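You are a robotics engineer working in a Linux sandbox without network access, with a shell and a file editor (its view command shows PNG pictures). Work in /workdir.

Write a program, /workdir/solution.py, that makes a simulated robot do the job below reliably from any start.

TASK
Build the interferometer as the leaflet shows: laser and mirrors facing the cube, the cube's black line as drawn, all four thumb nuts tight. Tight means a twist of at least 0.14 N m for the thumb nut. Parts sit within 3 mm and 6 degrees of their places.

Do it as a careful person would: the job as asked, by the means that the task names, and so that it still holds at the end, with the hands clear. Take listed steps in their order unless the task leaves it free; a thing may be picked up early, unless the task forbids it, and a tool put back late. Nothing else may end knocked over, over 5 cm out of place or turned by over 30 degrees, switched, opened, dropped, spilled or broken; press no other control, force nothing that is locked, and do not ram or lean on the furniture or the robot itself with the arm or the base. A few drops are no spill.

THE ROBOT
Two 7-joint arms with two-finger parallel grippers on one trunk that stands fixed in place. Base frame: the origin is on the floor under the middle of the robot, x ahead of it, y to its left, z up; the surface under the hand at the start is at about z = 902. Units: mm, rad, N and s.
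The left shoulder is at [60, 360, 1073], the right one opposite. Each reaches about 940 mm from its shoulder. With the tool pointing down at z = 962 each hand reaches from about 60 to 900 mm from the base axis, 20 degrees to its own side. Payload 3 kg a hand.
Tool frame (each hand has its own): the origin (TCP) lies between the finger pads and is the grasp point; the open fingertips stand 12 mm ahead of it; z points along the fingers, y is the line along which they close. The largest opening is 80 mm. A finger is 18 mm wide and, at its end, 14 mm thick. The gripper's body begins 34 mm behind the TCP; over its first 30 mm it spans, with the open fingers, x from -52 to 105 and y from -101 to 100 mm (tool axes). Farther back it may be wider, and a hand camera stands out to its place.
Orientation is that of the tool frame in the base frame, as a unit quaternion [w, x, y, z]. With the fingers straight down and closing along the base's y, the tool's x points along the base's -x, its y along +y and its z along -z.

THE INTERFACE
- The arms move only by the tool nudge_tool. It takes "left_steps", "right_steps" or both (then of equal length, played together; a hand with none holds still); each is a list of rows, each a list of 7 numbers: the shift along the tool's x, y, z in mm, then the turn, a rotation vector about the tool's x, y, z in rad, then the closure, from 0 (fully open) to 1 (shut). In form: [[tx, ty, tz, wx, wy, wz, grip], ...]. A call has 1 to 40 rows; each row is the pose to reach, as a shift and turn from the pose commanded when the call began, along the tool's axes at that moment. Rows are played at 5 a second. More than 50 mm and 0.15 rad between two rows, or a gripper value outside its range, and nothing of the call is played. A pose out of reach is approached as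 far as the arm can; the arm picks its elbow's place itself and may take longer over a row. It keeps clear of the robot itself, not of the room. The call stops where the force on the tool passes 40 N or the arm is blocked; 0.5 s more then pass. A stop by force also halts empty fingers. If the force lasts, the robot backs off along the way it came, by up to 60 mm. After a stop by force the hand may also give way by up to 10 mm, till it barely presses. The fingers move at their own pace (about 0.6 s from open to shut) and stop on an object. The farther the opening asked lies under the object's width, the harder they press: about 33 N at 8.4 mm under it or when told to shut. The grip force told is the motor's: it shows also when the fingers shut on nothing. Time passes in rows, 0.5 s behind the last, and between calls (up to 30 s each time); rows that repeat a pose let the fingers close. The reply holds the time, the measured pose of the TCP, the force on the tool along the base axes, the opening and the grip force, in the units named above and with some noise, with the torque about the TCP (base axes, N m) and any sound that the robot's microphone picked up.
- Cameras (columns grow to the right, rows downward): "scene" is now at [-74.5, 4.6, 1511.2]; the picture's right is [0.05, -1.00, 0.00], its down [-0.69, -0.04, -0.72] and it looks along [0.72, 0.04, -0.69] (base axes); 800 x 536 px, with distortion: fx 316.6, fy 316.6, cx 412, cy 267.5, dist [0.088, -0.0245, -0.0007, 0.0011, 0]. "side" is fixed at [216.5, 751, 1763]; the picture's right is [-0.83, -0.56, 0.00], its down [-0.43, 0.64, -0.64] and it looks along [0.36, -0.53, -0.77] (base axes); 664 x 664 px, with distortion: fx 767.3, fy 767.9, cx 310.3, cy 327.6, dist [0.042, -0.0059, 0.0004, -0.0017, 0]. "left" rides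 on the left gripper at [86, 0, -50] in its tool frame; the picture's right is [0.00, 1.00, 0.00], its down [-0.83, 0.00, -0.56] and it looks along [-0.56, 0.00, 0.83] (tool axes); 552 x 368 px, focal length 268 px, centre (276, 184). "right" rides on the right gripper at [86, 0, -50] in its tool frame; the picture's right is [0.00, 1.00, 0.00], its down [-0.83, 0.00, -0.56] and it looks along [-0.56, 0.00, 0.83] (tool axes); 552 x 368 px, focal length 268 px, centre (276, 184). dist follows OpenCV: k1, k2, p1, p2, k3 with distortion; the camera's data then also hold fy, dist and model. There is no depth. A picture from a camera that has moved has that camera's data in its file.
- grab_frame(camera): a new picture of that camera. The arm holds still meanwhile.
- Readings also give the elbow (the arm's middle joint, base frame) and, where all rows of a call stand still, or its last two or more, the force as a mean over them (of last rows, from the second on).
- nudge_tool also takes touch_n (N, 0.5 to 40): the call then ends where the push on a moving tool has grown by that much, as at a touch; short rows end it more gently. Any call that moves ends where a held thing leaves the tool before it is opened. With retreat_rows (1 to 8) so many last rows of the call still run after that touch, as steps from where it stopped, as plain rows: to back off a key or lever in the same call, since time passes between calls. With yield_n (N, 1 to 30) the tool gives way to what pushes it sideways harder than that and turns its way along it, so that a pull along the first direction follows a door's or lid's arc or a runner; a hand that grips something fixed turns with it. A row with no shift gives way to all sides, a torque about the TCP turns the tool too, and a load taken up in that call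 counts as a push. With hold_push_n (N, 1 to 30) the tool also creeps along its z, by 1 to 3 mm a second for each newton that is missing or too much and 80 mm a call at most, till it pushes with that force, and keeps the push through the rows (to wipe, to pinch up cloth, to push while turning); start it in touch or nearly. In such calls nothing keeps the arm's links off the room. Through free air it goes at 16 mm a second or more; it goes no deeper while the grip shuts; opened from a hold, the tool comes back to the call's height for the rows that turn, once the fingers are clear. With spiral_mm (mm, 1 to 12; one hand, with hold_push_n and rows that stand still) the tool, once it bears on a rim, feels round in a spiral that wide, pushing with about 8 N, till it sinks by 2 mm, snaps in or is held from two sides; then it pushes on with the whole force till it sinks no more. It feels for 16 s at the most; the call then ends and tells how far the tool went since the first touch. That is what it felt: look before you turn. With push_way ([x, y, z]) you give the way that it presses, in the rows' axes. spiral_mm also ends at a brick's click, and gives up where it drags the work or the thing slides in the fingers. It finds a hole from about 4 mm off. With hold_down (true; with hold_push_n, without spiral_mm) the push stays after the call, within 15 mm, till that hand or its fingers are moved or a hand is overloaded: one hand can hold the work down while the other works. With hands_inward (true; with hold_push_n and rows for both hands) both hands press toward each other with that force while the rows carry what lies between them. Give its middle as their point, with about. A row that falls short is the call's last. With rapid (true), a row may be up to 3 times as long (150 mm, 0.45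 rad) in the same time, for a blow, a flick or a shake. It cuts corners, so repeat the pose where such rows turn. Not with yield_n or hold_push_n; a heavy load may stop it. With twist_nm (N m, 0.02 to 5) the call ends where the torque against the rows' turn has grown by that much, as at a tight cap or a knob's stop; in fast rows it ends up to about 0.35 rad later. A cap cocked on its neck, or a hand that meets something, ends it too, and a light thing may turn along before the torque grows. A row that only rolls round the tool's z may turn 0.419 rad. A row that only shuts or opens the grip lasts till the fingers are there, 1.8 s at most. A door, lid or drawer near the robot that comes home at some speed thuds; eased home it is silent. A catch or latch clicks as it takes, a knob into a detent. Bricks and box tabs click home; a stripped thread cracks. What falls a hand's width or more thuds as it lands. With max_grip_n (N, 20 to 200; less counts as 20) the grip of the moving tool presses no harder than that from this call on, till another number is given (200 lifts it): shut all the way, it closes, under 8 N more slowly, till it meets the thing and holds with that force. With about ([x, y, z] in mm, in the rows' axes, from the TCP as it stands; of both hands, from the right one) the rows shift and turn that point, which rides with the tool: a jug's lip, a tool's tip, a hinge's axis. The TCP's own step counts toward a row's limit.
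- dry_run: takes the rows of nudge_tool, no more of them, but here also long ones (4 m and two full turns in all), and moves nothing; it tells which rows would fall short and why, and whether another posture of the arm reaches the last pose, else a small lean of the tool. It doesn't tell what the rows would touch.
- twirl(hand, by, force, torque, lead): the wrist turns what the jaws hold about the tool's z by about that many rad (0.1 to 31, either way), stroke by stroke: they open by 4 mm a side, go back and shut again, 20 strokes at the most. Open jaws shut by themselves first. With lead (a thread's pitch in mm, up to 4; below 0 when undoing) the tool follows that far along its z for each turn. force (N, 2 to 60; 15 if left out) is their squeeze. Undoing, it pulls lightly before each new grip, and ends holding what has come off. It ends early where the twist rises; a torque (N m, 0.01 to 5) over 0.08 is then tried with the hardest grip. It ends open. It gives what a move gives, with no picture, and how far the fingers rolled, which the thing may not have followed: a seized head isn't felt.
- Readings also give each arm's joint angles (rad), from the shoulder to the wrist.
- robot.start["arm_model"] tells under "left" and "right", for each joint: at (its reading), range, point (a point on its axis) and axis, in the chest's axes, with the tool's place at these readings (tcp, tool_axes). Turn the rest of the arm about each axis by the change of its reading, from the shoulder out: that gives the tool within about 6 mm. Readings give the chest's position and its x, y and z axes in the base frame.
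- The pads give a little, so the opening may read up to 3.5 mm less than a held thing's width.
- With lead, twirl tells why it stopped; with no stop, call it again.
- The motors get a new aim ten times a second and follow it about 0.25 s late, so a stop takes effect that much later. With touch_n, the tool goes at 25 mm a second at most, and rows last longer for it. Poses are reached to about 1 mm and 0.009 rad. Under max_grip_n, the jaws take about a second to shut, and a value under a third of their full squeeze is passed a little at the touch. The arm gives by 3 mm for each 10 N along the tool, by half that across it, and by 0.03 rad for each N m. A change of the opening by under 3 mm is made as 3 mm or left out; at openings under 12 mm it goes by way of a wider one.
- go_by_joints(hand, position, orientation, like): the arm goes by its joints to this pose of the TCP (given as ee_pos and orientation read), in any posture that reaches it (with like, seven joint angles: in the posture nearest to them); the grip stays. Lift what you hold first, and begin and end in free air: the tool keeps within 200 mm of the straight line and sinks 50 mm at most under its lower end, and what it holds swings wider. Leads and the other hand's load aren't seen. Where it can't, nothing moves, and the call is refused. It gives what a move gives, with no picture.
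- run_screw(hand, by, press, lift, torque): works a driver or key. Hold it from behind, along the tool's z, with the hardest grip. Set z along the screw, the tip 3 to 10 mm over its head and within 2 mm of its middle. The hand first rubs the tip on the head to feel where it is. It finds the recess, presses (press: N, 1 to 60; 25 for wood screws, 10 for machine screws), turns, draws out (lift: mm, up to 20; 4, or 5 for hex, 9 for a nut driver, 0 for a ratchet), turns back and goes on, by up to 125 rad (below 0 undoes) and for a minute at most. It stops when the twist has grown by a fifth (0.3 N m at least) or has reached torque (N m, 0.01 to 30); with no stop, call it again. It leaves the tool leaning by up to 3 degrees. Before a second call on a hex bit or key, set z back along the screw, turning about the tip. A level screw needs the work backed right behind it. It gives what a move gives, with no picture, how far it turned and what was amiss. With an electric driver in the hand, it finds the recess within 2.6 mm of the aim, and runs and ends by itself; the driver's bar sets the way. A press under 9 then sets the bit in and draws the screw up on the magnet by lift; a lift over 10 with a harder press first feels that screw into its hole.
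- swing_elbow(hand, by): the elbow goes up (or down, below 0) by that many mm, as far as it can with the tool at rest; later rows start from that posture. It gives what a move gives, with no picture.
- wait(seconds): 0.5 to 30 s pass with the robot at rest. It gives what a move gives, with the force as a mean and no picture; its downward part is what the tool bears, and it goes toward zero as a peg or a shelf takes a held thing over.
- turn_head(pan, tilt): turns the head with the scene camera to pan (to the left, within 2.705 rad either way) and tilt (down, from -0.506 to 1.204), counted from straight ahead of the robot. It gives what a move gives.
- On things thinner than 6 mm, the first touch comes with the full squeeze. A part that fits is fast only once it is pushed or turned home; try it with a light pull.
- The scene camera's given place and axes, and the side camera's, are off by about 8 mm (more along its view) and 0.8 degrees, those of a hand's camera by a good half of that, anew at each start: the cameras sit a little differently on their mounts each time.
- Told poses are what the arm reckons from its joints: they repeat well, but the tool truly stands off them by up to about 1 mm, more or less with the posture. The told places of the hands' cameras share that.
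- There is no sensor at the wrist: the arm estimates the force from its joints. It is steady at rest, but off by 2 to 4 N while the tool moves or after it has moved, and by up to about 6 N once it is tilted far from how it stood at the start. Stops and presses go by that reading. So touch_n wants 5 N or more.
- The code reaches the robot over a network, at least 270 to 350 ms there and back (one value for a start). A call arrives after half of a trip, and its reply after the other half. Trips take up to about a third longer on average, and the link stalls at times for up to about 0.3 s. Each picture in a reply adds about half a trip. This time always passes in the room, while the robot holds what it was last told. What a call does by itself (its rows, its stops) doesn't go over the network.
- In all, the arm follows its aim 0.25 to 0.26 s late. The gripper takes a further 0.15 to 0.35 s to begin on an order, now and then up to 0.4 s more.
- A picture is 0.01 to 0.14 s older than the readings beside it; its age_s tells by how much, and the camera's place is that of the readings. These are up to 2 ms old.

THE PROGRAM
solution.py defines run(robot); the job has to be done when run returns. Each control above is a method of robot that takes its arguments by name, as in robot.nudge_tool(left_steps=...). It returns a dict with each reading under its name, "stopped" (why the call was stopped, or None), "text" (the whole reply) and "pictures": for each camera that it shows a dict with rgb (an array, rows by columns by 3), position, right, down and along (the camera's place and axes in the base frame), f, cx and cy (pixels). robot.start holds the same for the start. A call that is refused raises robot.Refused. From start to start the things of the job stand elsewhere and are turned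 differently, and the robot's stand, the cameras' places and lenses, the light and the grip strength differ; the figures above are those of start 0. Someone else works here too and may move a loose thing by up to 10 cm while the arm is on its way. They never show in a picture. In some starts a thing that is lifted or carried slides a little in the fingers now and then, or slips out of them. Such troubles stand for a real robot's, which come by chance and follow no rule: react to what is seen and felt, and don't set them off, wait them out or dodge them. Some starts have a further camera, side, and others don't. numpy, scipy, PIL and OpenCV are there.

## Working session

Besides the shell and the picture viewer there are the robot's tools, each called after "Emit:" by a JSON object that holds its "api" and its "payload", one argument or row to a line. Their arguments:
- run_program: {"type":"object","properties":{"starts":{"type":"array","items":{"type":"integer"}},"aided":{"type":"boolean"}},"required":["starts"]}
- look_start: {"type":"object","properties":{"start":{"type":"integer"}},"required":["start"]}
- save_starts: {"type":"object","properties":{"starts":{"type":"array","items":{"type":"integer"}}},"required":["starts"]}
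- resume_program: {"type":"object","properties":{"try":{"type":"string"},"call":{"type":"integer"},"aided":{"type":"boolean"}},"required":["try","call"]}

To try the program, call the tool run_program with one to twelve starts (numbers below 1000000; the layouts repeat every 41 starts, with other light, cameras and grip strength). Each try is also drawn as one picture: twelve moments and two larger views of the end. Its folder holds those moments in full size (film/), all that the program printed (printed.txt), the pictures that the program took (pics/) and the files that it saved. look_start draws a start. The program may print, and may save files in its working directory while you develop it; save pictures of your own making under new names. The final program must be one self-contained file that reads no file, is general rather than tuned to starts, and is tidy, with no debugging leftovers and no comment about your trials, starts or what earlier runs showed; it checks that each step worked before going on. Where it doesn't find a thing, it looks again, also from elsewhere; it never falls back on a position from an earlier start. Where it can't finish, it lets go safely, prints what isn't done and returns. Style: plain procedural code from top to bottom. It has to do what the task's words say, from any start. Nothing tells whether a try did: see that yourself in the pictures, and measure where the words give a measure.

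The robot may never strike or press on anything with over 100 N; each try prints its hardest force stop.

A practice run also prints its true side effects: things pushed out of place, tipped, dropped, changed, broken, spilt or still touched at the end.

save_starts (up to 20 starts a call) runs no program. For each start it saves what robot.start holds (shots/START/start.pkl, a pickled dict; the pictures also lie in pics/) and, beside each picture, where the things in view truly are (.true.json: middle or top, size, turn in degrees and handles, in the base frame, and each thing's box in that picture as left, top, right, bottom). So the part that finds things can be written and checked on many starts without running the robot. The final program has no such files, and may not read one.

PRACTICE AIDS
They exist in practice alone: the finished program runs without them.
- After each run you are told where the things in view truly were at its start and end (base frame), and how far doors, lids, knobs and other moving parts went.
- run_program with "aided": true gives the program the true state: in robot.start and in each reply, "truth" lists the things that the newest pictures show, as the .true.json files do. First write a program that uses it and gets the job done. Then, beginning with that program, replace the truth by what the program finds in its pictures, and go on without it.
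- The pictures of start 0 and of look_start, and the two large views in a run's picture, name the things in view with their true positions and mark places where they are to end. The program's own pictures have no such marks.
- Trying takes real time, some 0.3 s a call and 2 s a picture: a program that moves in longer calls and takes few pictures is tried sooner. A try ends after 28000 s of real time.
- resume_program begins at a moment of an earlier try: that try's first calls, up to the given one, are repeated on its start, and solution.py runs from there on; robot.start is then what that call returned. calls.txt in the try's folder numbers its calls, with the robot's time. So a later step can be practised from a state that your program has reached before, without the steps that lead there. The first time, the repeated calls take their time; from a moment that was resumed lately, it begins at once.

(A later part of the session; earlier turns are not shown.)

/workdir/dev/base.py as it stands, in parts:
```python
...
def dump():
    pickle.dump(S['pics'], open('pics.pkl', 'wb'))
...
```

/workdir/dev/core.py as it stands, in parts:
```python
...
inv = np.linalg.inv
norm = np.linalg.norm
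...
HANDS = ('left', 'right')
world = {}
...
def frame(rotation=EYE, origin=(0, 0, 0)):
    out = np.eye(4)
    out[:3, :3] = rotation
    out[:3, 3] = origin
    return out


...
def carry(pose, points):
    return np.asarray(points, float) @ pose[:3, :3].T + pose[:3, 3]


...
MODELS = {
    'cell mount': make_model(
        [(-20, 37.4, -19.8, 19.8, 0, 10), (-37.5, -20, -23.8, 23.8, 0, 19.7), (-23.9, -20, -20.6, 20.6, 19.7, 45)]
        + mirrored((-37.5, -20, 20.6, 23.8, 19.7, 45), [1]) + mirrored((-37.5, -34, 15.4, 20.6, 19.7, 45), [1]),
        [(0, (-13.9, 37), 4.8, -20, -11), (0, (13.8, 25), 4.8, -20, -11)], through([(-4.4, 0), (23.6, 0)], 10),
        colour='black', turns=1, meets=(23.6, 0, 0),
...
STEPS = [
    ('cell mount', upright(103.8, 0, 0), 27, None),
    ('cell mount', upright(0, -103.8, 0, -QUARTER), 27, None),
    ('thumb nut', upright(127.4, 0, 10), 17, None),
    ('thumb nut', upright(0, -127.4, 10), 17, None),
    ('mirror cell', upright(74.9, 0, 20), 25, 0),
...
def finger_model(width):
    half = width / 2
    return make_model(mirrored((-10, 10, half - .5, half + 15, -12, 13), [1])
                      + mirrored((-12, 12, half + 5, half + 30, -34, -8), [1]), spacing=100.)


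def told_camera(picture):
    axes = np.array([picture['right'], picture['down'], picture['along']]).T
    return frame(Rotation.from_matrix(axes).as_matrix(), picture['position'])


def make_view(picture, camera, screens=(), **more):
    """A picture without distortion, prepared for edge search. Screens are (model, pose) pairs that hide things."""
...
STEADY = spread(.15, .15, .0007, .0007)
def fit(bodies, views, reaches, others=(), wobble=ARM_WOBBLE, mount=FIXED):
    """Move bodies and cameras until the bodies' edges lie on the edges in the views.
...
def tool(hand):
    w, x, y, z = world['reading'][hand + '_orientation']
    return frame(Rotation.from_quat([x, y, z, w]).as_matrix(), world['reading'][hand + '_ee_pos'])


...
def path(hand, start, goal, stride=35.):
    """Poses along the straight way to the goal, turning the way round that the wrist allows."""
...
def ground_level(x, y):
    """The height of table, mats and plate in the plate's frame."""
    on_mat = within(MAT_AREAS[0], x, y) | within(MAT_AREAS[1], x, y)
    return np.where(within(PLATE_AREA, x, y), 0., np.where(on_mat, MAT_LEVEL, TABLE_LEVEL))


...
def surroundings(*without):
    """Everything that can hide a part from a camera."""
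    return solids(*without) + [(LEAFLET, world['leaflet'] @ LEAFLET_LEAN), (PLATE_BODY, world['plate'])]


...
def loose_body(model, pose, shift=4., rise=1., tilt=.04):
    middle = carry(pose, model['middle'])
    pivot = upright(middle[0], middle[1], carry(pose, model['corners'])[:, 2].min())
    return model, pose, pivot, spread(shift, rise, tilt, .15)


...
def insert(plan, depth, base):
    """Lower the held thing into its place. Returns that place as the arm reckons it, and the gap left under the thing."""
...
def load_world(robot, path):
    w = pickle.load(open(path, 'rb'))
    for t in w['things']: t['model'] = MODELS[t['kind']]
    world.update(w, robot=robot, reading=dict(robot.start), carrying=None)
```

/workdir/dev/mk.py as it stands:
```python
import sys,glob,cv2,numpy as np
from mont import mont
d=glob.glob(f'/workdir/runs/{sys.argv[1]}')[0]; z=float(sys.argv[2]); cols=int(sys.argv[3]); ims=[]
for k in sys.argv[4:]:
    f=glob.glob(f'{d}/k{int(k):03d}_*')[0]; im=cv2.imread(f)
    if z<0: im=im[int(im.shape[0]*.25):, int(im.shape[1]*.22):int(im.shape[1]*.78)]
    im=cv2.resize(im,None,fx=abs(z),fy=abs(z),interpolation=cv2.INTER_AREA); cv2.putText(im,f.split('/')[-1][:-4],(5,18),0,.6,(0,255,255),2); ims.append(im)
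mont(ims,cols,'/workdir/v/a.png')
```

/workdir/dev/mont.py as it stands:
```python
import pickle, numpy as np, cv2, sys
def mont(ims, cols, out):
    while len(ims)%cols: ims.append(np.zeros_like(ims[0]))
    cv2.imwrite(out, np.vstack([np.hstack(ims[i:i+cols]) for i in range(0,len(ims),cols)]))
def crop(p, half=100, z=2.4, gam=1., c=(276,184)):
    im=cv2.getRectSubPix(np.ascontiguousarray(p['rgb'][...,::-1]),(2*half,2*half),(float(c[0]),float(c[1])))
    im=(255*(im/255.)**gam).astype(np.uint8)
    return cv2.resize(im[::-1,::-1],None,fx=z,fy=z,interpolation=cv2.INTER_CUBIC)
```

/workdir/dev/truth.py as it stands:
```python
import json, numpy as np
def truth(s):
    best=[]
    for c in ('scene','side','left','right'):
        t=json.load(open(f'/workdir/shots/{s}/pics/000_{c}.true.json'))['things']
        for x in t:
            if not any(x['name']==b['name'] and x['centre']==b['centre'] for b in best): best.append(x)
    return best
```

Emit:
{"api": "run_program", "payload": {
  "starts": [0,1,2,3]
}}

```text
start 0: the program ran to its end; ended at 1041 s after 395 calls; force stops 0; side effects: none; picture: runs/020_start0/film.png
truly, at the start (base frame, mm): cell mount middle [403.0, -149.0, 922.0], turned -177.0 degrees; cell mount middle [541.0, -441.0, 924.0], turned -156.0 degrees; mirror cell middle [705.0, -363.0, 933.0], turned -89.0 degrees; mirror cell middle [707.0, -418.0, 933.0], turned -89.0 degrees; lens cell middle [704.0, -308.0, 933.0], turned -89.0 degrees; lens holder middle [372.0, 424.0, 922.0], turned -154.0 degrees; prism table middle [380.0, 207.0, 916.0], turned -71.0 degrees; splitter cube middle [409.0, 90.0, 913.0], turned -68.0 degrees; viewing screen middle [626.0, 445.0, 936.0], turned 63.0 degrees; laser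 riser middle [748.0, 455.0, 917.0], turned 99.0 degrees; laser head middle [640.0, 316.0, 916.0], turned 67.0 degrees; clamp bridge middle [549.0, 236.0, 920.0], turned 154.0 degrees; thumb nut middle [363.0, -213.0, 910.0], turned 71.0 degrees; thumb nut middle [543.0, -258.0, 912.0], turned -81.0 degrees; thumb nut middle [663.0, -215.0, 912.0], turned -99.0 degrees; thumb nut middle [369.0, -322.0, 910.0], turned 7.0 degrees
truly, at the end (base frame, mm): cell mount middle [585.0, -140.0, 934.0], turned -90.0 degrees; cell mount middle [689.0, -37.0, 934.0], turned 0.0 degrees; mirror cell middle [585.0, -111.0, 959.0], turned -89.0 degrees; mirror cell middle [660.0, -37.0, 959.0], turned 1.0 degrees; lens cell middle [704.0, -308.0, 933.0], turned -89.0 degrees; lens holder middle [372.0, 424.0, 922.0], turned -154.0 degrees; prism table middle [585.0, -37.0, 928.0], turned 90.0 degrees; splitter cube middle [381.0, 180.0, 913.0], turned 149.0 degrees; viewing screen middle [626.0, 445.0, 936.0], turned 63.0 degrees; laser riser middle [748.0, 455.0, 917.0], turned 99.0 degrees; laser head middle [640.0, 316.0, 916.0], turned 67.0 degrees; clamp bridge middle [549.0, 236.0, 920.0], turned 154.0 degrees; thumb nut middle [585.0, -164.0, 932.0], turned 65.0 degrees; thumb nut middle [712.0, -37.0, 932.0], turned -145.0 degrees; thumb nut middle [663.0, -215.0, 912.0], turned -99.0 degrees; thumb nut middle [369.0, -322.0, 910.0], turned 7.0 degrees
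Step 7: the prism table is not where it should be
Step 8: the splitter cube slipped out of the fingers
Step 8: no splitter cube can be taken
Step 8: no splitter cube can be taken
Step 8: no splitter cube can be taken
Step 8: no splitter cube can be taken
Step 8: no splitter cube can be taken
Step 8: no splitter cube can be taken
Step 8: no splitter cube can be taken
Step 8: no splitter cube can be taken
Step 8: no splitter cube can be taken
Step 8: no splitter cube can be taken
Step 8: no splitter cube can be taken
Step 8: no splitter cube can be taken
Step 8: no splitter cube can be taken
Step 8: no splitter cube can be taken
Step 8: no splitter cube can be taken
NOT DONE 7

start 1: the program ran to its end; ended at 1981 s after 786 calls; force stops 0; side effects: none; picture: runs/020_start1/film.png
truly, at the start (base frame, mm): cell mount middle [348.0, -391.0, 922.0], turned -115.0 degrees; cell mount middle [850.0, -517.0, 922.0], turned 13.0 degrees; mirror cell middle [741.0, -359.0, 933.0], turned -86.0 degrees; mirror cell middle [745.0, -414.0, 933.0], turned -86.0 degrees; lens cell middle [737.0, -305.0, 933.0], turned -86.0 degrees; lens holder middle [500.0, 113.0, 922.0], turned 12.0 degrees; prism table middle [677.0, 185.0, 918.0], turned 108.0 degrees; splitter cube middle [814.0, 350.0, 914.0], turned 88.0 degrees; viewing screen middle [833.0, 431.0, 934.0], turned 137.0 degrees; laser riser middle [614.0, 290.0, 917.0], turned -82.0 degrees; laser head middle [865.0, 221.0, 914.0], turned 54.0 degrees; clamp bridge middle [739.0, 281.0, 920.0], turned 37.0 degrees; thumb nut middle [471.0, -201.0, 910.0], turned 80.0 degrees; thumb nut middle [575.0, -426.0, 912.0], turned 170.0 degrees; thumb nut middle [424.0, -165.0, 910.0], turned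 -9.0 degrees; thumb nut middle [741.0, -556.0, 910.0], turned -131.0 degrees
truly, at the end (base frame, mm): cell mount middle [636.0, -190.0, 934.0], turned -90.0 degrees; cell mount middle [738.0, -87.0, 934.0], turned 0.0 degrees; mirror cell middle [636.0, -162.0, 959.0], turned -90.0 degrees; mirror cell middle [710.0, -87.0, 959.0], turned 0.0 degrees; lens cell middle [635.0, -22.0, 959.0], turned -89.0 degrees; lens holder middle [635.0, -22.0, 934.0], turned 90.0 degrees; prism table middle [635.0, -87.0, 928.0], turned -90.0 degrees; splitter cube middle [634.0, -86.0, 952.0], turned 90.0 degrees; viewing screen middle [562.0, -87.0, 946.0], turned 90.0 degrees; laser riser middle [635.0, 60.0, 927.0], turned -90.0 degrees; laser head middle [635.0, 56.0, 952.0], turned -89.0 degrees; clamp bridge middle [636.0, 60.0, 956.0], turned -90.0 degrees; thumb nut middle [635.0, -214.0, 932.0], turned 18.0 degrees; thumb nut middle [762.0, -87.0, 932.0], turned 139.0 degrees; thumb nut middle [611.0, 60.0, 985.0], turned 6.0 degrees; thumb nut middle [658.0, 60.0, 985.0], turned -109.0 degrees
Step 1: the cell mount slipped out of the fingers
Step 8: the splitter cube is not where it should be
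Step 8: the splitter cube slipped out of the fingers
Step 15: the lens cell slipped out of the fingers

start 2: the program ran to its end; ended at 1816 s after 714 calls; force stops 0; side effects: none; picture: runs/020_start2/film.png
truly, at the start (base frame, mm): cell mount middle [704.0, -484.0, 924.0], turned 162.0 degrees; cell mount middle [405.0, -184.0, 922.0], turned 94.0 degrees; mirror cell middle [710.0, -337.0, 933.0], turned -90.0 degrees; mirror cell middle [710.0, -392.0, 933.0], turned -90.0 degrees; lens cell middle [710.0, -282.0, 933.0], turned -90.0 degrees; lens holder middle [435.0, 78.0, 922.0], turned 45.0 degrees; prism table middle [423.0, -63.0, 916.0], turned 64.0 degrees; splitter cube middle [601.0, 224.0, 915.0], turned -136.0 degrees; viewing screen middle [512.0, 279.0, 936.0], turned 84.0 degrees; laser riser middle [379.0, 276.0, 915.0], turned -163.0 degrees; laser head middle [844.0, 359.0, 914.0], turned -42.0 degrees; clamp bridge middle [636.0, 288.0, 920.0], turned -40.0 degrees; thumb nut middle [804.0, -416.0, 910.0], turned -78.0 degrees; thumb nut middle [593.0, -239.0, 912.0], turned -98.0 degrees; thumb nut middle [511.0, -319.0, 912.0], turned -31.0 degrees; thumb nut middle [467.0, -184.0, 911.0], turned -13.0 degrees
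truly, at the end (base frame, mm): cell mount middle [585.0, -140.0, 934.0], turned -90.0 degrees; cell mount middle [688.0, -37.0, 934.0], turned 0.0 degrees; mirror cell middle [586.0, -112.0, 959.0], turned -90.0 degrees; mirror cell middle [660.0, -37.0, 959.0], turned 0.0 degrees; lens cell middle [710.0, -282.0, 933.0], turned -90.0 degrees; lens holder middle [435.0, 78.0, 922.0], turned 45.0 degrees; prism table middle [585.0, -37.0, 928.0], turned 90.0 degrees; splitter cube middle [586.0, -37.0, 952.0], turned -90.0 degrees; viewing screen middle [512.0, 279.0, 936.0], turned 84.0 degrees; laser riser middle [586.0, 110.0, 927.0], turned 90.0 degrees; laser head middle [586.0, 105.0, 952.0], turned -91.0 degrees; clamp bridge middle [586.0, 110.0, 956.0], turned -90.0 degrees; thumb nut middle [609.0, 110.0, 985.0], turned -52.0 degrees; thumb nut middle [585.0, -164.0, 932.0], turned -97.0 degrees; thumb nut middle [712.0, -37.0, 932.0], turned -73.0 degrees; thumb nut middle [467.0, -184.0, 911.0], turned -13.0 degrees
Step 1: the cell mount slipped out of the fingers
Step 1: the cell mount is not where it should be
Step 3: the nut is not tight yet
Step 4: the nut is not tight yet
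Step 12: the thumb nut slipped out of the fingers
Step 13: no thumb nut can be taken
Step 13: no thumb nut can be taken
Step 13: no thumb nut can be taken
Step 13: no thumb nut can be taken
Step 13: no thumb nut can be taken
Step 13: no thumb nut can be taken
Step 13: no thumb nut can be taken
Step 13: no thumb nut can be taken
Step 13: no thumb nut can be taken
Step 13: no thumb nut can be taken
Step 13: no thumb nut can be taken
Step 13: no thumb nut can be taken
Step 13: no thumb nut can be taken
Step 13: no thumb nut can be taken
Step 13: no thumb nut can be taken
Step 13: no thumb nut can be taken
NOT DONE 12

start 3: the program crashed; ended at 169 s after 83 calls; force stops 0; side effects: none; picture: runs/020_start3/film.png
truly, at the start (base frame, mm): cell mount middle [556.0, -93.0, 924.0], turned -118.0 degrees; cell mount middle [455.0, -117.0, 922.0], turned 3.0 degrees; mirror cell middle [760.0, -187.0, 933.0], turned -90.0 degrees; mirror cell middle [760.0, -242.0, 933.0], turned -90.0 degrees; lens cell middle [760.0, -132.0, 933.0], turned -90.0 degrees; lens holder middle [644.0, 524.0, 924.0], turned 94.0 degrees; prism table middle [427.0, 161.0, 916.0], turned -172.0 degrees; splitter cube middle [466.0, 426.0, 913.0], turned -105.0 degrees; viewing screen middle [718.0, 422.0, 936.0], turned -89.0 degrees; laser riser middle [586.0, 436.0, 917.0], turned -93.0 degrees; laser head middle [739.0, 558.0, 916.0], turned 39.0 degrees; clamp bridge middle [387.0, 412.0, 918.0], turned -143.0 degrees; thumb nut middle [873.0, -174.0, 910.0], turned 97.0 degrees; thumb nut middle [359.0, 122.0, 910.0], turned 99.0 degrees; thumb nut middle [657.0, -126.0, 912.0], turned 158.0 degrees; thumb nut middle [637.0, -257.0, 912.0], turned -52.0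 degrees
truly, at the end (base frame, mm): cell mount middle [556.0, -93.0, 924.0], turned -118.0 degrees; cell mount middle [455.0, -117.0, 922.0], turned 3.0 degrees; mirror cell middle [760.0, -187.0, 933.0], turned -90.0 degrees; mirror cell middle [760.0, -242.0, 933.0], turned -90.0 degrees; lens cell middle [760.0, -132.0, 933.0], turned -90.0 degrees; lens holder middle [644.0, 524.0, 924.0], turned 94.0 degrees; prism table middle [427.0, 161.0, 916.0], turned -172.0 degrees; splitter cube middle [466.0, 426.0, 913.0], turned -105.0 degrees; viewing screen middle [718.0, 422.0, 936.0], turned -89.0 degrees; laser riser middle [586.0, 436.0, 917.0], turned -93.0 degrees; laser head middle [739.0, 558.0, 916.0], turned 39.0 degrees; clamp bridge middle [387.0, 412.0, 918.0], turned -143.0 degrees; thumb nut middle [873.0, -174.0, 910.0], turned 97.0 degrees; thumb nut middle [359.0, 122.0, 910.0], turned 99.0 degrees; thumb nut middle [657.0, -126.0, 912.0], turned 158.0 degrees; thumb nut middle [637.0, -257.0, 912.0], turned -52.0 degrees
Step 1: the left hand did not arrive (None)
Step 1: it found no way there; nothing moved
Step 1: it found no way there; nothing moved
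Step 1: it found no way there; nothing moved
Step 1: it found no way there; nothing moved
Step 1: it found no way there; nothing moved
Step 1: it found no way there; nothing moved
Step 1: it found no way there; nothing moved
Step 1: it found no way there; nothing moved
Step 1: it found no way there; nothing moved
Step 1: it found no way there; nothing moved
Step 1: it found no way there; nothing moved
Step 1: it found no way there; nothing moved
Step 1: it found no way there; nothing moved
Step 1: it found no way there; nothing moved
Step 1: it found no way there; nothing moved
NOT DONE 0
Traceback (most recent call last):
  File "solution.py", line 1617, in run
    travel(hand, parking(hand))
    ~~~~~~^^^^^^^^^^^^^^^^^^^^^
  File "solution.py", line 801, in travel
    move(hand, stop, 25. if load else 40.)
    ~~~~^^^^^^^^^^^^^^^^^^^^^^^^^^^^^^^^^^
  File "solution.py", line 641, in move
    count = arrange_elbow(hand, poses)
  File "solution.py", line 633, in arrange_elbow
    command('go_by_joints', hand=hand, position=here[:3, 3].tolist(), orientation=[w, x, y, z], like=following.tolist())
    ~~~~~~~^^^^^^^^^^^^^^^^^^^^^^^^^^^^^^^^^^^^^^^^^^^^^^^^^^^^^^^^^^^^^^^^^^^^^^^^^^^^^^^^^^^^^^^^^^^^^^^^^^^^^^^^^^^^^
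  File "solution.py", line 491, in command
    reply = getattr(world['robot'], name)(**arguments)
Refused: it found no way there; nothing moved
```

```bash
cd /workdir; cat > dev/lg.sh <<'EOF'
#!/bin/bash
# the log of a try from the first step on, without the routine lines
sed -n '/^0 cell/,$p' /workdir/runs/$1/log.txt | grep -v "^  held\|^  fit\|^  target\|^   lower\|^  gap\|^  strokes" | sed 's/  */ /g; s/stopped in row.*measured one//' | uniq | cut -c1-150
EOF
chmod +x dev/lg.sh; for s in 0 1 2; do echo == $s; dev/lg.sh 020_start$s | grep -A2 -B1 "TROUBLE\|SPIRAL\|SLID" | grep -v "^--" | uniq; done; dev/lg.sh 020_start3 | head -3;  grep -h twist runs/020*/log.txt | awk '{printf "%s:%s ", $2,$3}'
```

```text
== 0
2 thumb nut right True 0.61 22 [-0. 0. 23.] tilts [1. 0.]
 SPIRAL 14.23  8]
 [-1.94 0.33 10.04] [ 1.5 0.1 4.1 -0.4 -0.2 -0.5]
 twist 0.3 0.15
6 prism table left True 2.18 33 [ 0. -24.83 24.38] tilts [37. 38.]
TROUBLE Step 7: the prism table is not where it should be 333 [-180.5 253.4 11.2] [-131. -425.1 309.6]
 found prism table 0.94 [-168.8 196.6 -13.7 -0.2 -0.2 93.3]
6 prism table left True 2.23 33 [ 0. -24.83 24.38] tilts [37. 38.]
7 splitter cube left True 0.48 25 [-0. 0. 24.] tilts [0. 0.]
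TROUBLE Step 8: the splitter cube slipped out of the fingers 382 [-175.8 129.3 102.1] [-131.1 -425.1 309.7]
 ways [-13. -13. -12. -12. -0. -0. -0. -0. -0. -0. -0. -0. -0. -0. -0. -0. 2. 2. 3. 3. 6. 6. 19. 19.]
 found splitter cube 0.88 [-197.9 228.7 0. -29.5 -108.2 111.6]
TROUBLE Step 8: no splitter cube can be taken 393 [-185.4 147.7 250.8] [-131. -425.1 309.6]
== 1
0 cell mount right True 0.86 48 [-28.5 0. 25. ] tilts [0. 0.]
TROUBLE Step 1: the cell mount slipped out of the fingers 60 [-128.6 473.7 311.2] [ 187.4 -436. 127.1]
 found cell mount 0.84 [ 140. -456.2 -12.8 0.9 -1.1 87.4]
0 cell mount right True 0.86 48 [-28.5 0. 39. ] tilts [1. 0.]
4 mirror cell right True 0.32 9 [ 0. 0. 47.] tilts [1. 0.]
 SPIRAL 24.6  49]
 [ 1.87 -0.35 24.01] [ 0.3 -2.5 0.6 -0.5 0.2 0.2]
5 mirror cell right True 0.34 9 [ 0. 0. 47.] tilts [1. 0.]
 SPIRAL 23.66  49]
 [-0.01 0.09 23.7 ] [ 0.1 -0.9 -0. -0.5 -0.1 -0.2]
6 prism table left True 2.54 33 [ 0. 24.83 24.38] tilts [37. 37.]
7 splitter cube left True 0.79 25 [-0. 0. 24.] tilts [5. 0.]
TROUBLE Step 8: the splitter cube is not where it should be 364 [181.4 437. 14.6] [-130.4 -424.4 310.1]
 ways [-12. -12. -9. -9. -8. -8. -1. -1. -0. -0. -0. -0. -0. -0. -0. -0. 0. 0. 0. 0. 9. 9. 62. 62.]
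 found splitter cube 0.84 [ 231.8 366.8 -11.3 -0.4 -0.4 -146. ]
7 splitter cube left True 1.22 25 [ 0. 0.78 23.9 ] tilts [15. 15.]
TROUBLE Step 8: the splitter cube slipped out of the fingers 382 [231.3 367.8 37.9] [-130.5 -424.5 310.1]
 ways [-18. -18. -10. -10. -6. -6. -5. -5. -4. -4. -2. -2. -0. -0. -0. -0. -0. -0. -0. -0. 2. 2. 62. 62.]
 found splitter cube 0.88 [ 219.6 365.2 -10.4 0.3 0.2 -131.2]
7 splitter cube left True 0.87 25 [ 0. 0.39 23.97] tilts [7. 7.]
 SPIRAL 6.41  49]
 [4.25 1.7 4.08] [ 1.2 3.4 1.7 0.1 0.5 -0.2]
8 laser riser left True 0.78 59 [-31. 0. 17.] tilts [0. 0.]
12 thumb nut left True 0.62 22 [-0. 0. 23.] tilts [2. 0.]
 SLID 98 0.7 [-1.7 -0.1 1.1 0. -0.4 0. ]
 SPIRAL 14.77  49]
 [-1.35 -0.36 9.78] [2. 0.3 5. 0.3 0. 0. ]
 twist 0.3 0.16
14 lens cell right True 0.35 9 [ 0. 0. 47.] tilts [1. 0.]
TROUBLE Step 15: the lens cell slipped out of the fingers 719 [-129. 474.6 310.1] [ -65.4 -136.5 134.9]
 ways [ 8. 8. 28. 28.]
 found lens cell 0.83 [ -29.5 -163.1 -12.5 0.1 0.1 91.7]
== 2
0 cell mount right True 0.68 48 [-28.5 0. 17. ] tilts [0. 0.]
TROUBLE Step 1: the cell mount slipped out of the fingers 61 [-124.3 473.6 311.8] [ 44.2 -19.8 89.6]
 found cell mount 0.88 [ 15.6 -34.3 -1.5 0. 0.2 12.3]
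0 cell mount right True 0.72 48 [-28.5 0. 39. ] tilts [0. 0.]
TROUBLE Step 1: the cell mount is not where it should be 74 [-124.1 473.5 311.8] [-11.6 -41.9 97.9]
 found cell mount 0.87 [ 63.3 -59.2 -1.2 -0. 0.3 24.1]
0 cell mount right True 0.64 48 [-28.5 0. 17. ] tilts [0. 0.]
 twist 0.56 0.03
TROUBLE Step 3: the nut is not tight yet 239 [-124.1 473.5 311.8] [126.9 -0.3 91.7]
 twist 0.3 0.17
3 thumb nut right True 0.6 22 [-0. 0. 23.] tilts [1. 0.]
 twist 0.56 0.0
TROUBLE Step 4: the nut is not tight yet 360 [ -0.5 -127.9 92.4] [-131.7 -424. 310.8]
 twist 0.3 0.19
4 mirror cell right True 0.32 9 [ 0. 0. 47.] tilts [1. 0.]
 SPIRAL 25.23  78]
 [ 1.87 -0.55 24.4 ] [ 0.1 -2. 0.8 -0.1 0.6 -0.2]
5 mirror cell right True 0.35 9 [ 0. 0. 47.] tilts [1. 0.]
7 splitter cube left True 0.51 25 [-0. 0. 24.] tilts [0. 0.]
 SPIRAL 6.49  78]
 [2.63 1.31 4.38] [-2. 1.4 2.1 -0.4 0.5 -0.6]
8 laser riser right True 0.8 59 [-31. 0. 17.] tilts [0. 0.]
11 thumb nut right True 0.6 22 [-0. 0. 23.] tilts [3. 0.]
TROUBLE Step 12: the thumb nut slipped out of the fingers 595 [-128.5 475.4 310.3] [ 215.8 -380.7 147.6]
 found thumb nut 0.78 [ 173.7 -337.7 -6.6 45.3 44.4 -1. ]
11 thumb nut right False 1.82 22 [-2.6 0. 25.5] tilts [ 3. 60.]
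 twist 0.43 0.19
TROUBLE Step 13: no thumb nut can be taken 712 [-128.5 475.4 310.2] [ 24.5 147.1 143.1]
0 cell mount left True 0.67 48 [-28.5 0. 17. ] tilts [1. 0.]
TROUBLE Step 1: the left hand did not arrive (None) 67 [-194.8 -130.4 119.1] [-129.2 -427.5 310.5]
TROUBLE Step 1: it found no way there; nothing moved 68 [-194.8 -130.4 119.1] [-129.2 -427.5 310.5]
0.3:0.15 0.43:0.01 0.17:0.08 0.56:0.14 0.3:0.17 0.3:0.18 0.3:0.17 0.3:0.23 0.3:0.22 0.3:0.16 0.43:0.32 0.3:0.14 0.43:0.13 0.17:0.07 0.56:0.05 0.3:0.15 0.43:0.08 0.17:-0.03 0.56:0.03 0.3:0.17 0.3:0.11 0.43:0.07 0.17:0.09 0.56:0.05 0.3:0.13 0.43:0.02 0.17:0.14 0.56:0.0 0.3:0.19 0.3:0.11 0.43:0.19 
```

```bash
cd /workdir; sed -n '60,70p' runs/020_start3/calls.txt; ls runs/020_start3/film | tr '\n' ' '; python - <<'EOF'
import cv2,glob,numpy as np
f=sorted(glob.glob('/workdir/runs/020_start3/film/*'))
ims=[cv2.resize(cv2.imread(x),(600,402)) for x in f[-2:]]
cv2.imwrite('/workdir/v/a.png',np.hstack(ims))
EOF
```

```text
60 114.9 s go_by_joints
61 116.1 s go_by_joints
62 117.8 s nudge_tool
63 118.1 s grab_frame
64 121.5 s nudge_tool
65 121.9 s grab_frame
66 155.2 s nudge_tool
67 162.0 s nudge_tool
00_0s.png 01_19s.png 02_36s.png 03_43s.png 04_55s.png 05_67s.png 06_83s.png 07_96s.png 08_107s.png 09_114s.png 10_155s.png 11_169s.png 
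```

View /workdir/v/a.png

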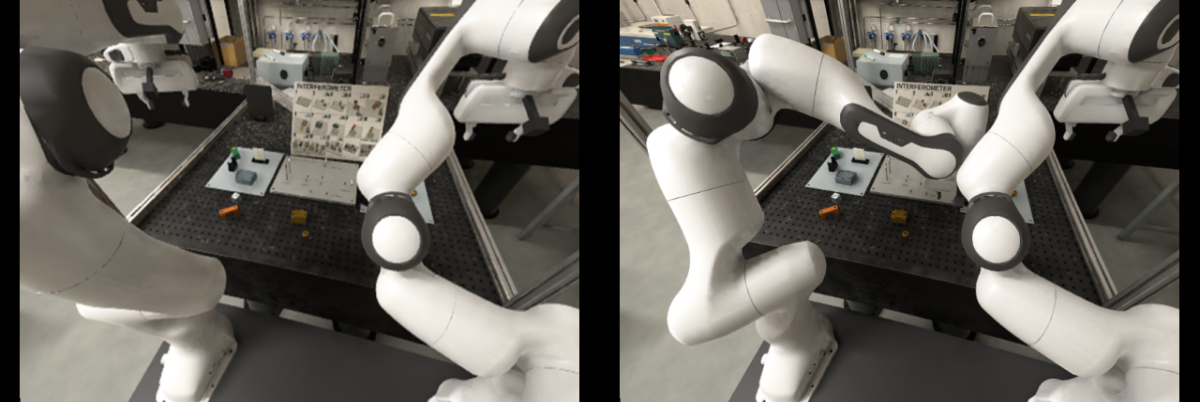

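```bash
cd /workdir; cat > dev/gaps.py <<'EOF'
import sys,glob,re,collections
G=collections.defaultdict(list)
for f in sum([sorted(glob.glob(f'/workdir/runs/{a}/log.txt')) for a in sys.argv[1:]],[]):
    sp=''
    for l in open(f):
        m=re.match(r'\d+ ([a-z ]+) (left|right)',l)
        if m: k=m[1]; sp=''
        if 'SPIRAL' in l: sp='S'
        if l.startswith('  gap'): G[k].append('%.1f'%float(l.split()[1])+sp); sp=''
for k,v in G.items(): print(k,*v)
EOF
python dev/gaps.py '020*'; cat runs/020_start1/pics/$(ls runs/020_start1/pics | sed -n 61p) | head -c 500; ls runs/020_start1/pics | sed -n '50,62p' | tr '\n' ' '; ls runs/020_start1/*.pkl | head -3; grep -n grab runs/020_start1/calls.txt | sed -n '22,26p'
```

```text
cell mount -0.4 0.4 -0.3 -0.6 -0.1 0.2
thumb nut 4.1S 5.5 4.9 5.7 6.7 5.0S 4.5 6.0 5.9
mirror cell -0.5 0.1 0.5S -0.1S 0.6S -0.1
prism table -0.1 0.2 -0.7
splitter cube 1.6S 2.1S
laser riser -0.1 0.1
laser head 0.6 0.7
clamp bridge 0.1 0.0
lens holder 0.2
lens cell 0.2
viewing screen -1.1
{"position": [747.8, -641.0, 1120.4], "right": [-0.8343, 0.5512, -0.0021], "down": [0.4215, 0.6403, 0.6422], "along": [0.3554, 0.5349, -0.7665], "f": 268.0, "cx": 276.0, "cy": 184.0, "age_s": 0.033}062_right.png 064_right.json 064_right.png 067_right.json 067_right.png 072_right.json 072_right.png 074_right.json 074_right.png 082_right.json 082_right.png 086_right.json 086_right.png runs/020_start1/w0050_0.pkl
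runs/020_start1/w0062_0.pkl
runs/020_start1/w0093_0.pkl
50:50 103.9 s grab_frame
52:52 136.7 s grab_frame
56:56 145.2 s grab_frame
58:58 147.7 s grab_frame
65:65 160.7 s grab_frame
```

```bash
cd /workdir/dev; cat > replay.py <<'EOF'
"""views of a try, rebuilt from its pictures"""
from data import *
import core, glob, json, re, os
class R: pass
def open_run(name):
    d=glob.glob(f'/workdir/runs/{name}')[0]; n=int(d.split('start')[1])%41
    grabs=[int(l.split()[0]) for l in open(d+'/calls.txt') if 'grab_frame' in l]
    files=sorted((f for f in glob.glob(d+'/pics/*.png') if not os.path.basename(f).startswith('000')),key=lambda f:int(os.path.basename(f).split('_')[0]))
    assert len(files)==len(grabs),(len(files),len(grabs))
    return d,dict(zip(grabs,files)),sorted(glob.glob(d+'/w*.pkl'))
def load(p):
    r=R(); r.start={}; load_world(r,p)
TOLD=frame(np.array([[0,1,0],[-.829,0,-.559],[-.559,0,.829]]).T,(86,0,-50))
def view_of(f,width=80):
    pic=json.load(open(f[:-3]+'json')); pic['rgb']=cv2.imread(f)[...,::-1]; hand=f.split('_')[-1][:-4]
    pose=told_camera(pic)@inv(world['told'][hand] if 'told' in world else TOLD)
    return make_view(pic,pose@world['mount'][hand],[(finger_model(width),pose)],hand=hand,tool=pose)
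EOF
cat > t15.py <<'EOF'
from replay import *
import collections
cases=[]
for s in (0,1,2):
    d,P,W=open_run(f'020_start{s}')
    st=pickle.load(open(f'/workdir/shots/{s}/start.pkl','rb')); world['reading']=st
    told={h:inv(tool(h))@told_camera(st['pictures'][h]) for h in HANDS}
    for w,w2 in zip(W,W[1:]):
        load(w); world['told']=told; c0=world['calls']; c1=int(w2.split('/w')[-1][:4]); kind=STEPS[int(w.split('_')[-1][:-4])][0]
        fs=[f for c,f in P.items() if c0<c<=c1]
        if len(fs)<3: continue
        v1=view_of(fs[1]); 
        T=[t for t in world['things'] if t['kind']==kind and t['pose'] is not None and t['step'] is None and norm(carry(t['pose'],t['model']['middle'])-v1['tool'][:3,3])<45]
        if not T or T[0]['pose'][2,2]<.99: continue
        t=T[0]; cases.append((kind,t['pose'],[view_of(fs[0]),view_of(fs[1],45)],surroundings(t),world['plate']))
pickle.dump(cases,open('/tmp/cases.pkl','wb')); print(len(cases))
EOF
cat > t16.py <<'EOF'
from replay import *
import collections
cases=pickle.load(open('/tmp/cases.pkl','rb'))
def test():
    G=collections.defaultdict(list)
    for kind,X,V,O,P in cases:
        world['plate']=P
        r=fit([loose_body(MODELS[kind],X,rise=3.)],V,(8,5,3,2,2),O,wobble=STEADY)
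        if r['support'][0]<.55: continue
        p=carry(inv(P),r['poses'][0][:3,3]); z=p[2]-ground_level(p[0],p[1]) if 'cell' not in kind or 'mount' in kind else p[2]+6
        G[kind].append(z)
    print(' | '.join(k.split()[-1]+' '+' '.join('%.1f'%x for x in v) for k,v in G.items()))
test()
for c in cases:
    for v in c[2]:
        im=v['rgb'].astype(np.float32)*.5; g=im.mean(2,keepdims=True); v['image']=g+.7*(im-g)
test()
EOF
cd /tmp/w; export OMP_NUM_THREADS=1; python /workdir/dev/t15.py && python /workdir/dev/t16.py
```

```text
34
mount -2.0 -3.1 -1.9 -0.9 -1.0 -0.0 | nut -1.9 -2.2 -1.0 -0.7 -1.7 -0.4 -1.4 -0.5 -0.7 -0.8 | cell -0.9 -1.1 0.7 -0.1 -0.7 -0.1 | cube -0.7 | table 0.9 -0.7 | riser 1.0 -0.7 | head 1.5 0.9 1.7 | holder -0.7 | cell 0.4 | screen 0.7
mount -1.9 -2.7 -1.9 -0.8 -1.0 -0.0 | nut -1.8 -2.1 -1.0 -0.4 -1.6 -0.4 -1.4 -0.5 -0.7 -0.6 | cell -0.8 -1.0 0.2 -0.1 -0.2 0.0 | cube -0.7 | table 1.0 -0.9 | riser 1.0 -0.7 | head 1.5 0.8 1.7 | holder -0.8 | cell 0.5 | screen 0.7
```

```bash
cd /workdir; python - <<'EOF'
import sys; sys.path.insert(0,'dev')
from truth import truth
print([(t['name'],t['size'],t['foot_top_z']) for t in truth(2) if t['name'] in ('splitter cube','prism table','mirror cell')])
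EOF
grep -A16 "^7 splitter" runs/020_start2/log.txt | sed 's/  */ /g; s/stopped in row.*\(one\|got\)//' | cut -c1-140; python dev/mk.py '020_start2' -1 3 $(grep -A16 "^7 splitter" runs/020_start2/log.txt | grep "fit\|target" | awk '{print $2}' | sed -n '2,4p')
```

```text
[('mirror cell', [9.0, 40.0, 54.0], [906.0, 960.0]), ('mirror cell', [9.0, 40.0, 54.0], [906.0, 960.0]), ('prism table', [33.0, 54.0, 32.0], [900.0, 932.0]), ('splitter cube', [25.0, 25.0, 25.0], [902.0, 927.0])]
7 splitter cube left True 0.51 25 [-0. 0. 24.] tilts [0. 0.]
 fit 63 0.95 116.0 [-1.7 0.7 0.2 0.3 -0.4 -0.4]
 fit 64 0.91 232.0 [-0.1 0. -0.3 -0.1 0.4 0. ]
 held 25.0 0.83 94.0 [ 0. -0.2 -0. -0. 0.1 0. ]
 held 25.0 0.9 94.0 [ 0.1 -0. -0.1 0.1 0.1 0.1]
 held 25.0 0.86 94.0 [ 0.1 0. -0.1 -0. 0.1 0.1]
 target 66 0.97 258.0 [-0.02 -0.8 0.14] [ 0.1 -0.2 -0.1 0. -0.1 0.3]
 lower  9.49 [1.6, -1.0, -1.0]
 SPIRAL 6.49  78]
 [2.63 1.31 4.38] [-2. 1.4 2.1 -0.4 0.5 -0.6]
 lower  5.09 [-0.2, -1.2, -0.2]
 gap 2.09 [-0.2, -1.2, -0.2]
 fit 67 0.97 101.0 [-0.6 1.4 1. 0.1 -0.3 -0.6]
8 laser riser right True 0.8 59 [-31. 0. 17.] tilts [0. 0.]
 fit 68 0.98 339.0 [-1. 1.4 -0.7 0.2 -0. 0.7]
 fit 69 0.87 725.0 [ 0.1 -0.3 -0. 0.1 0.2 -0.1]
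 held 59.1 0.77 372.0 [0.2 0.3 0.1 0.3 0. 0.7]
```

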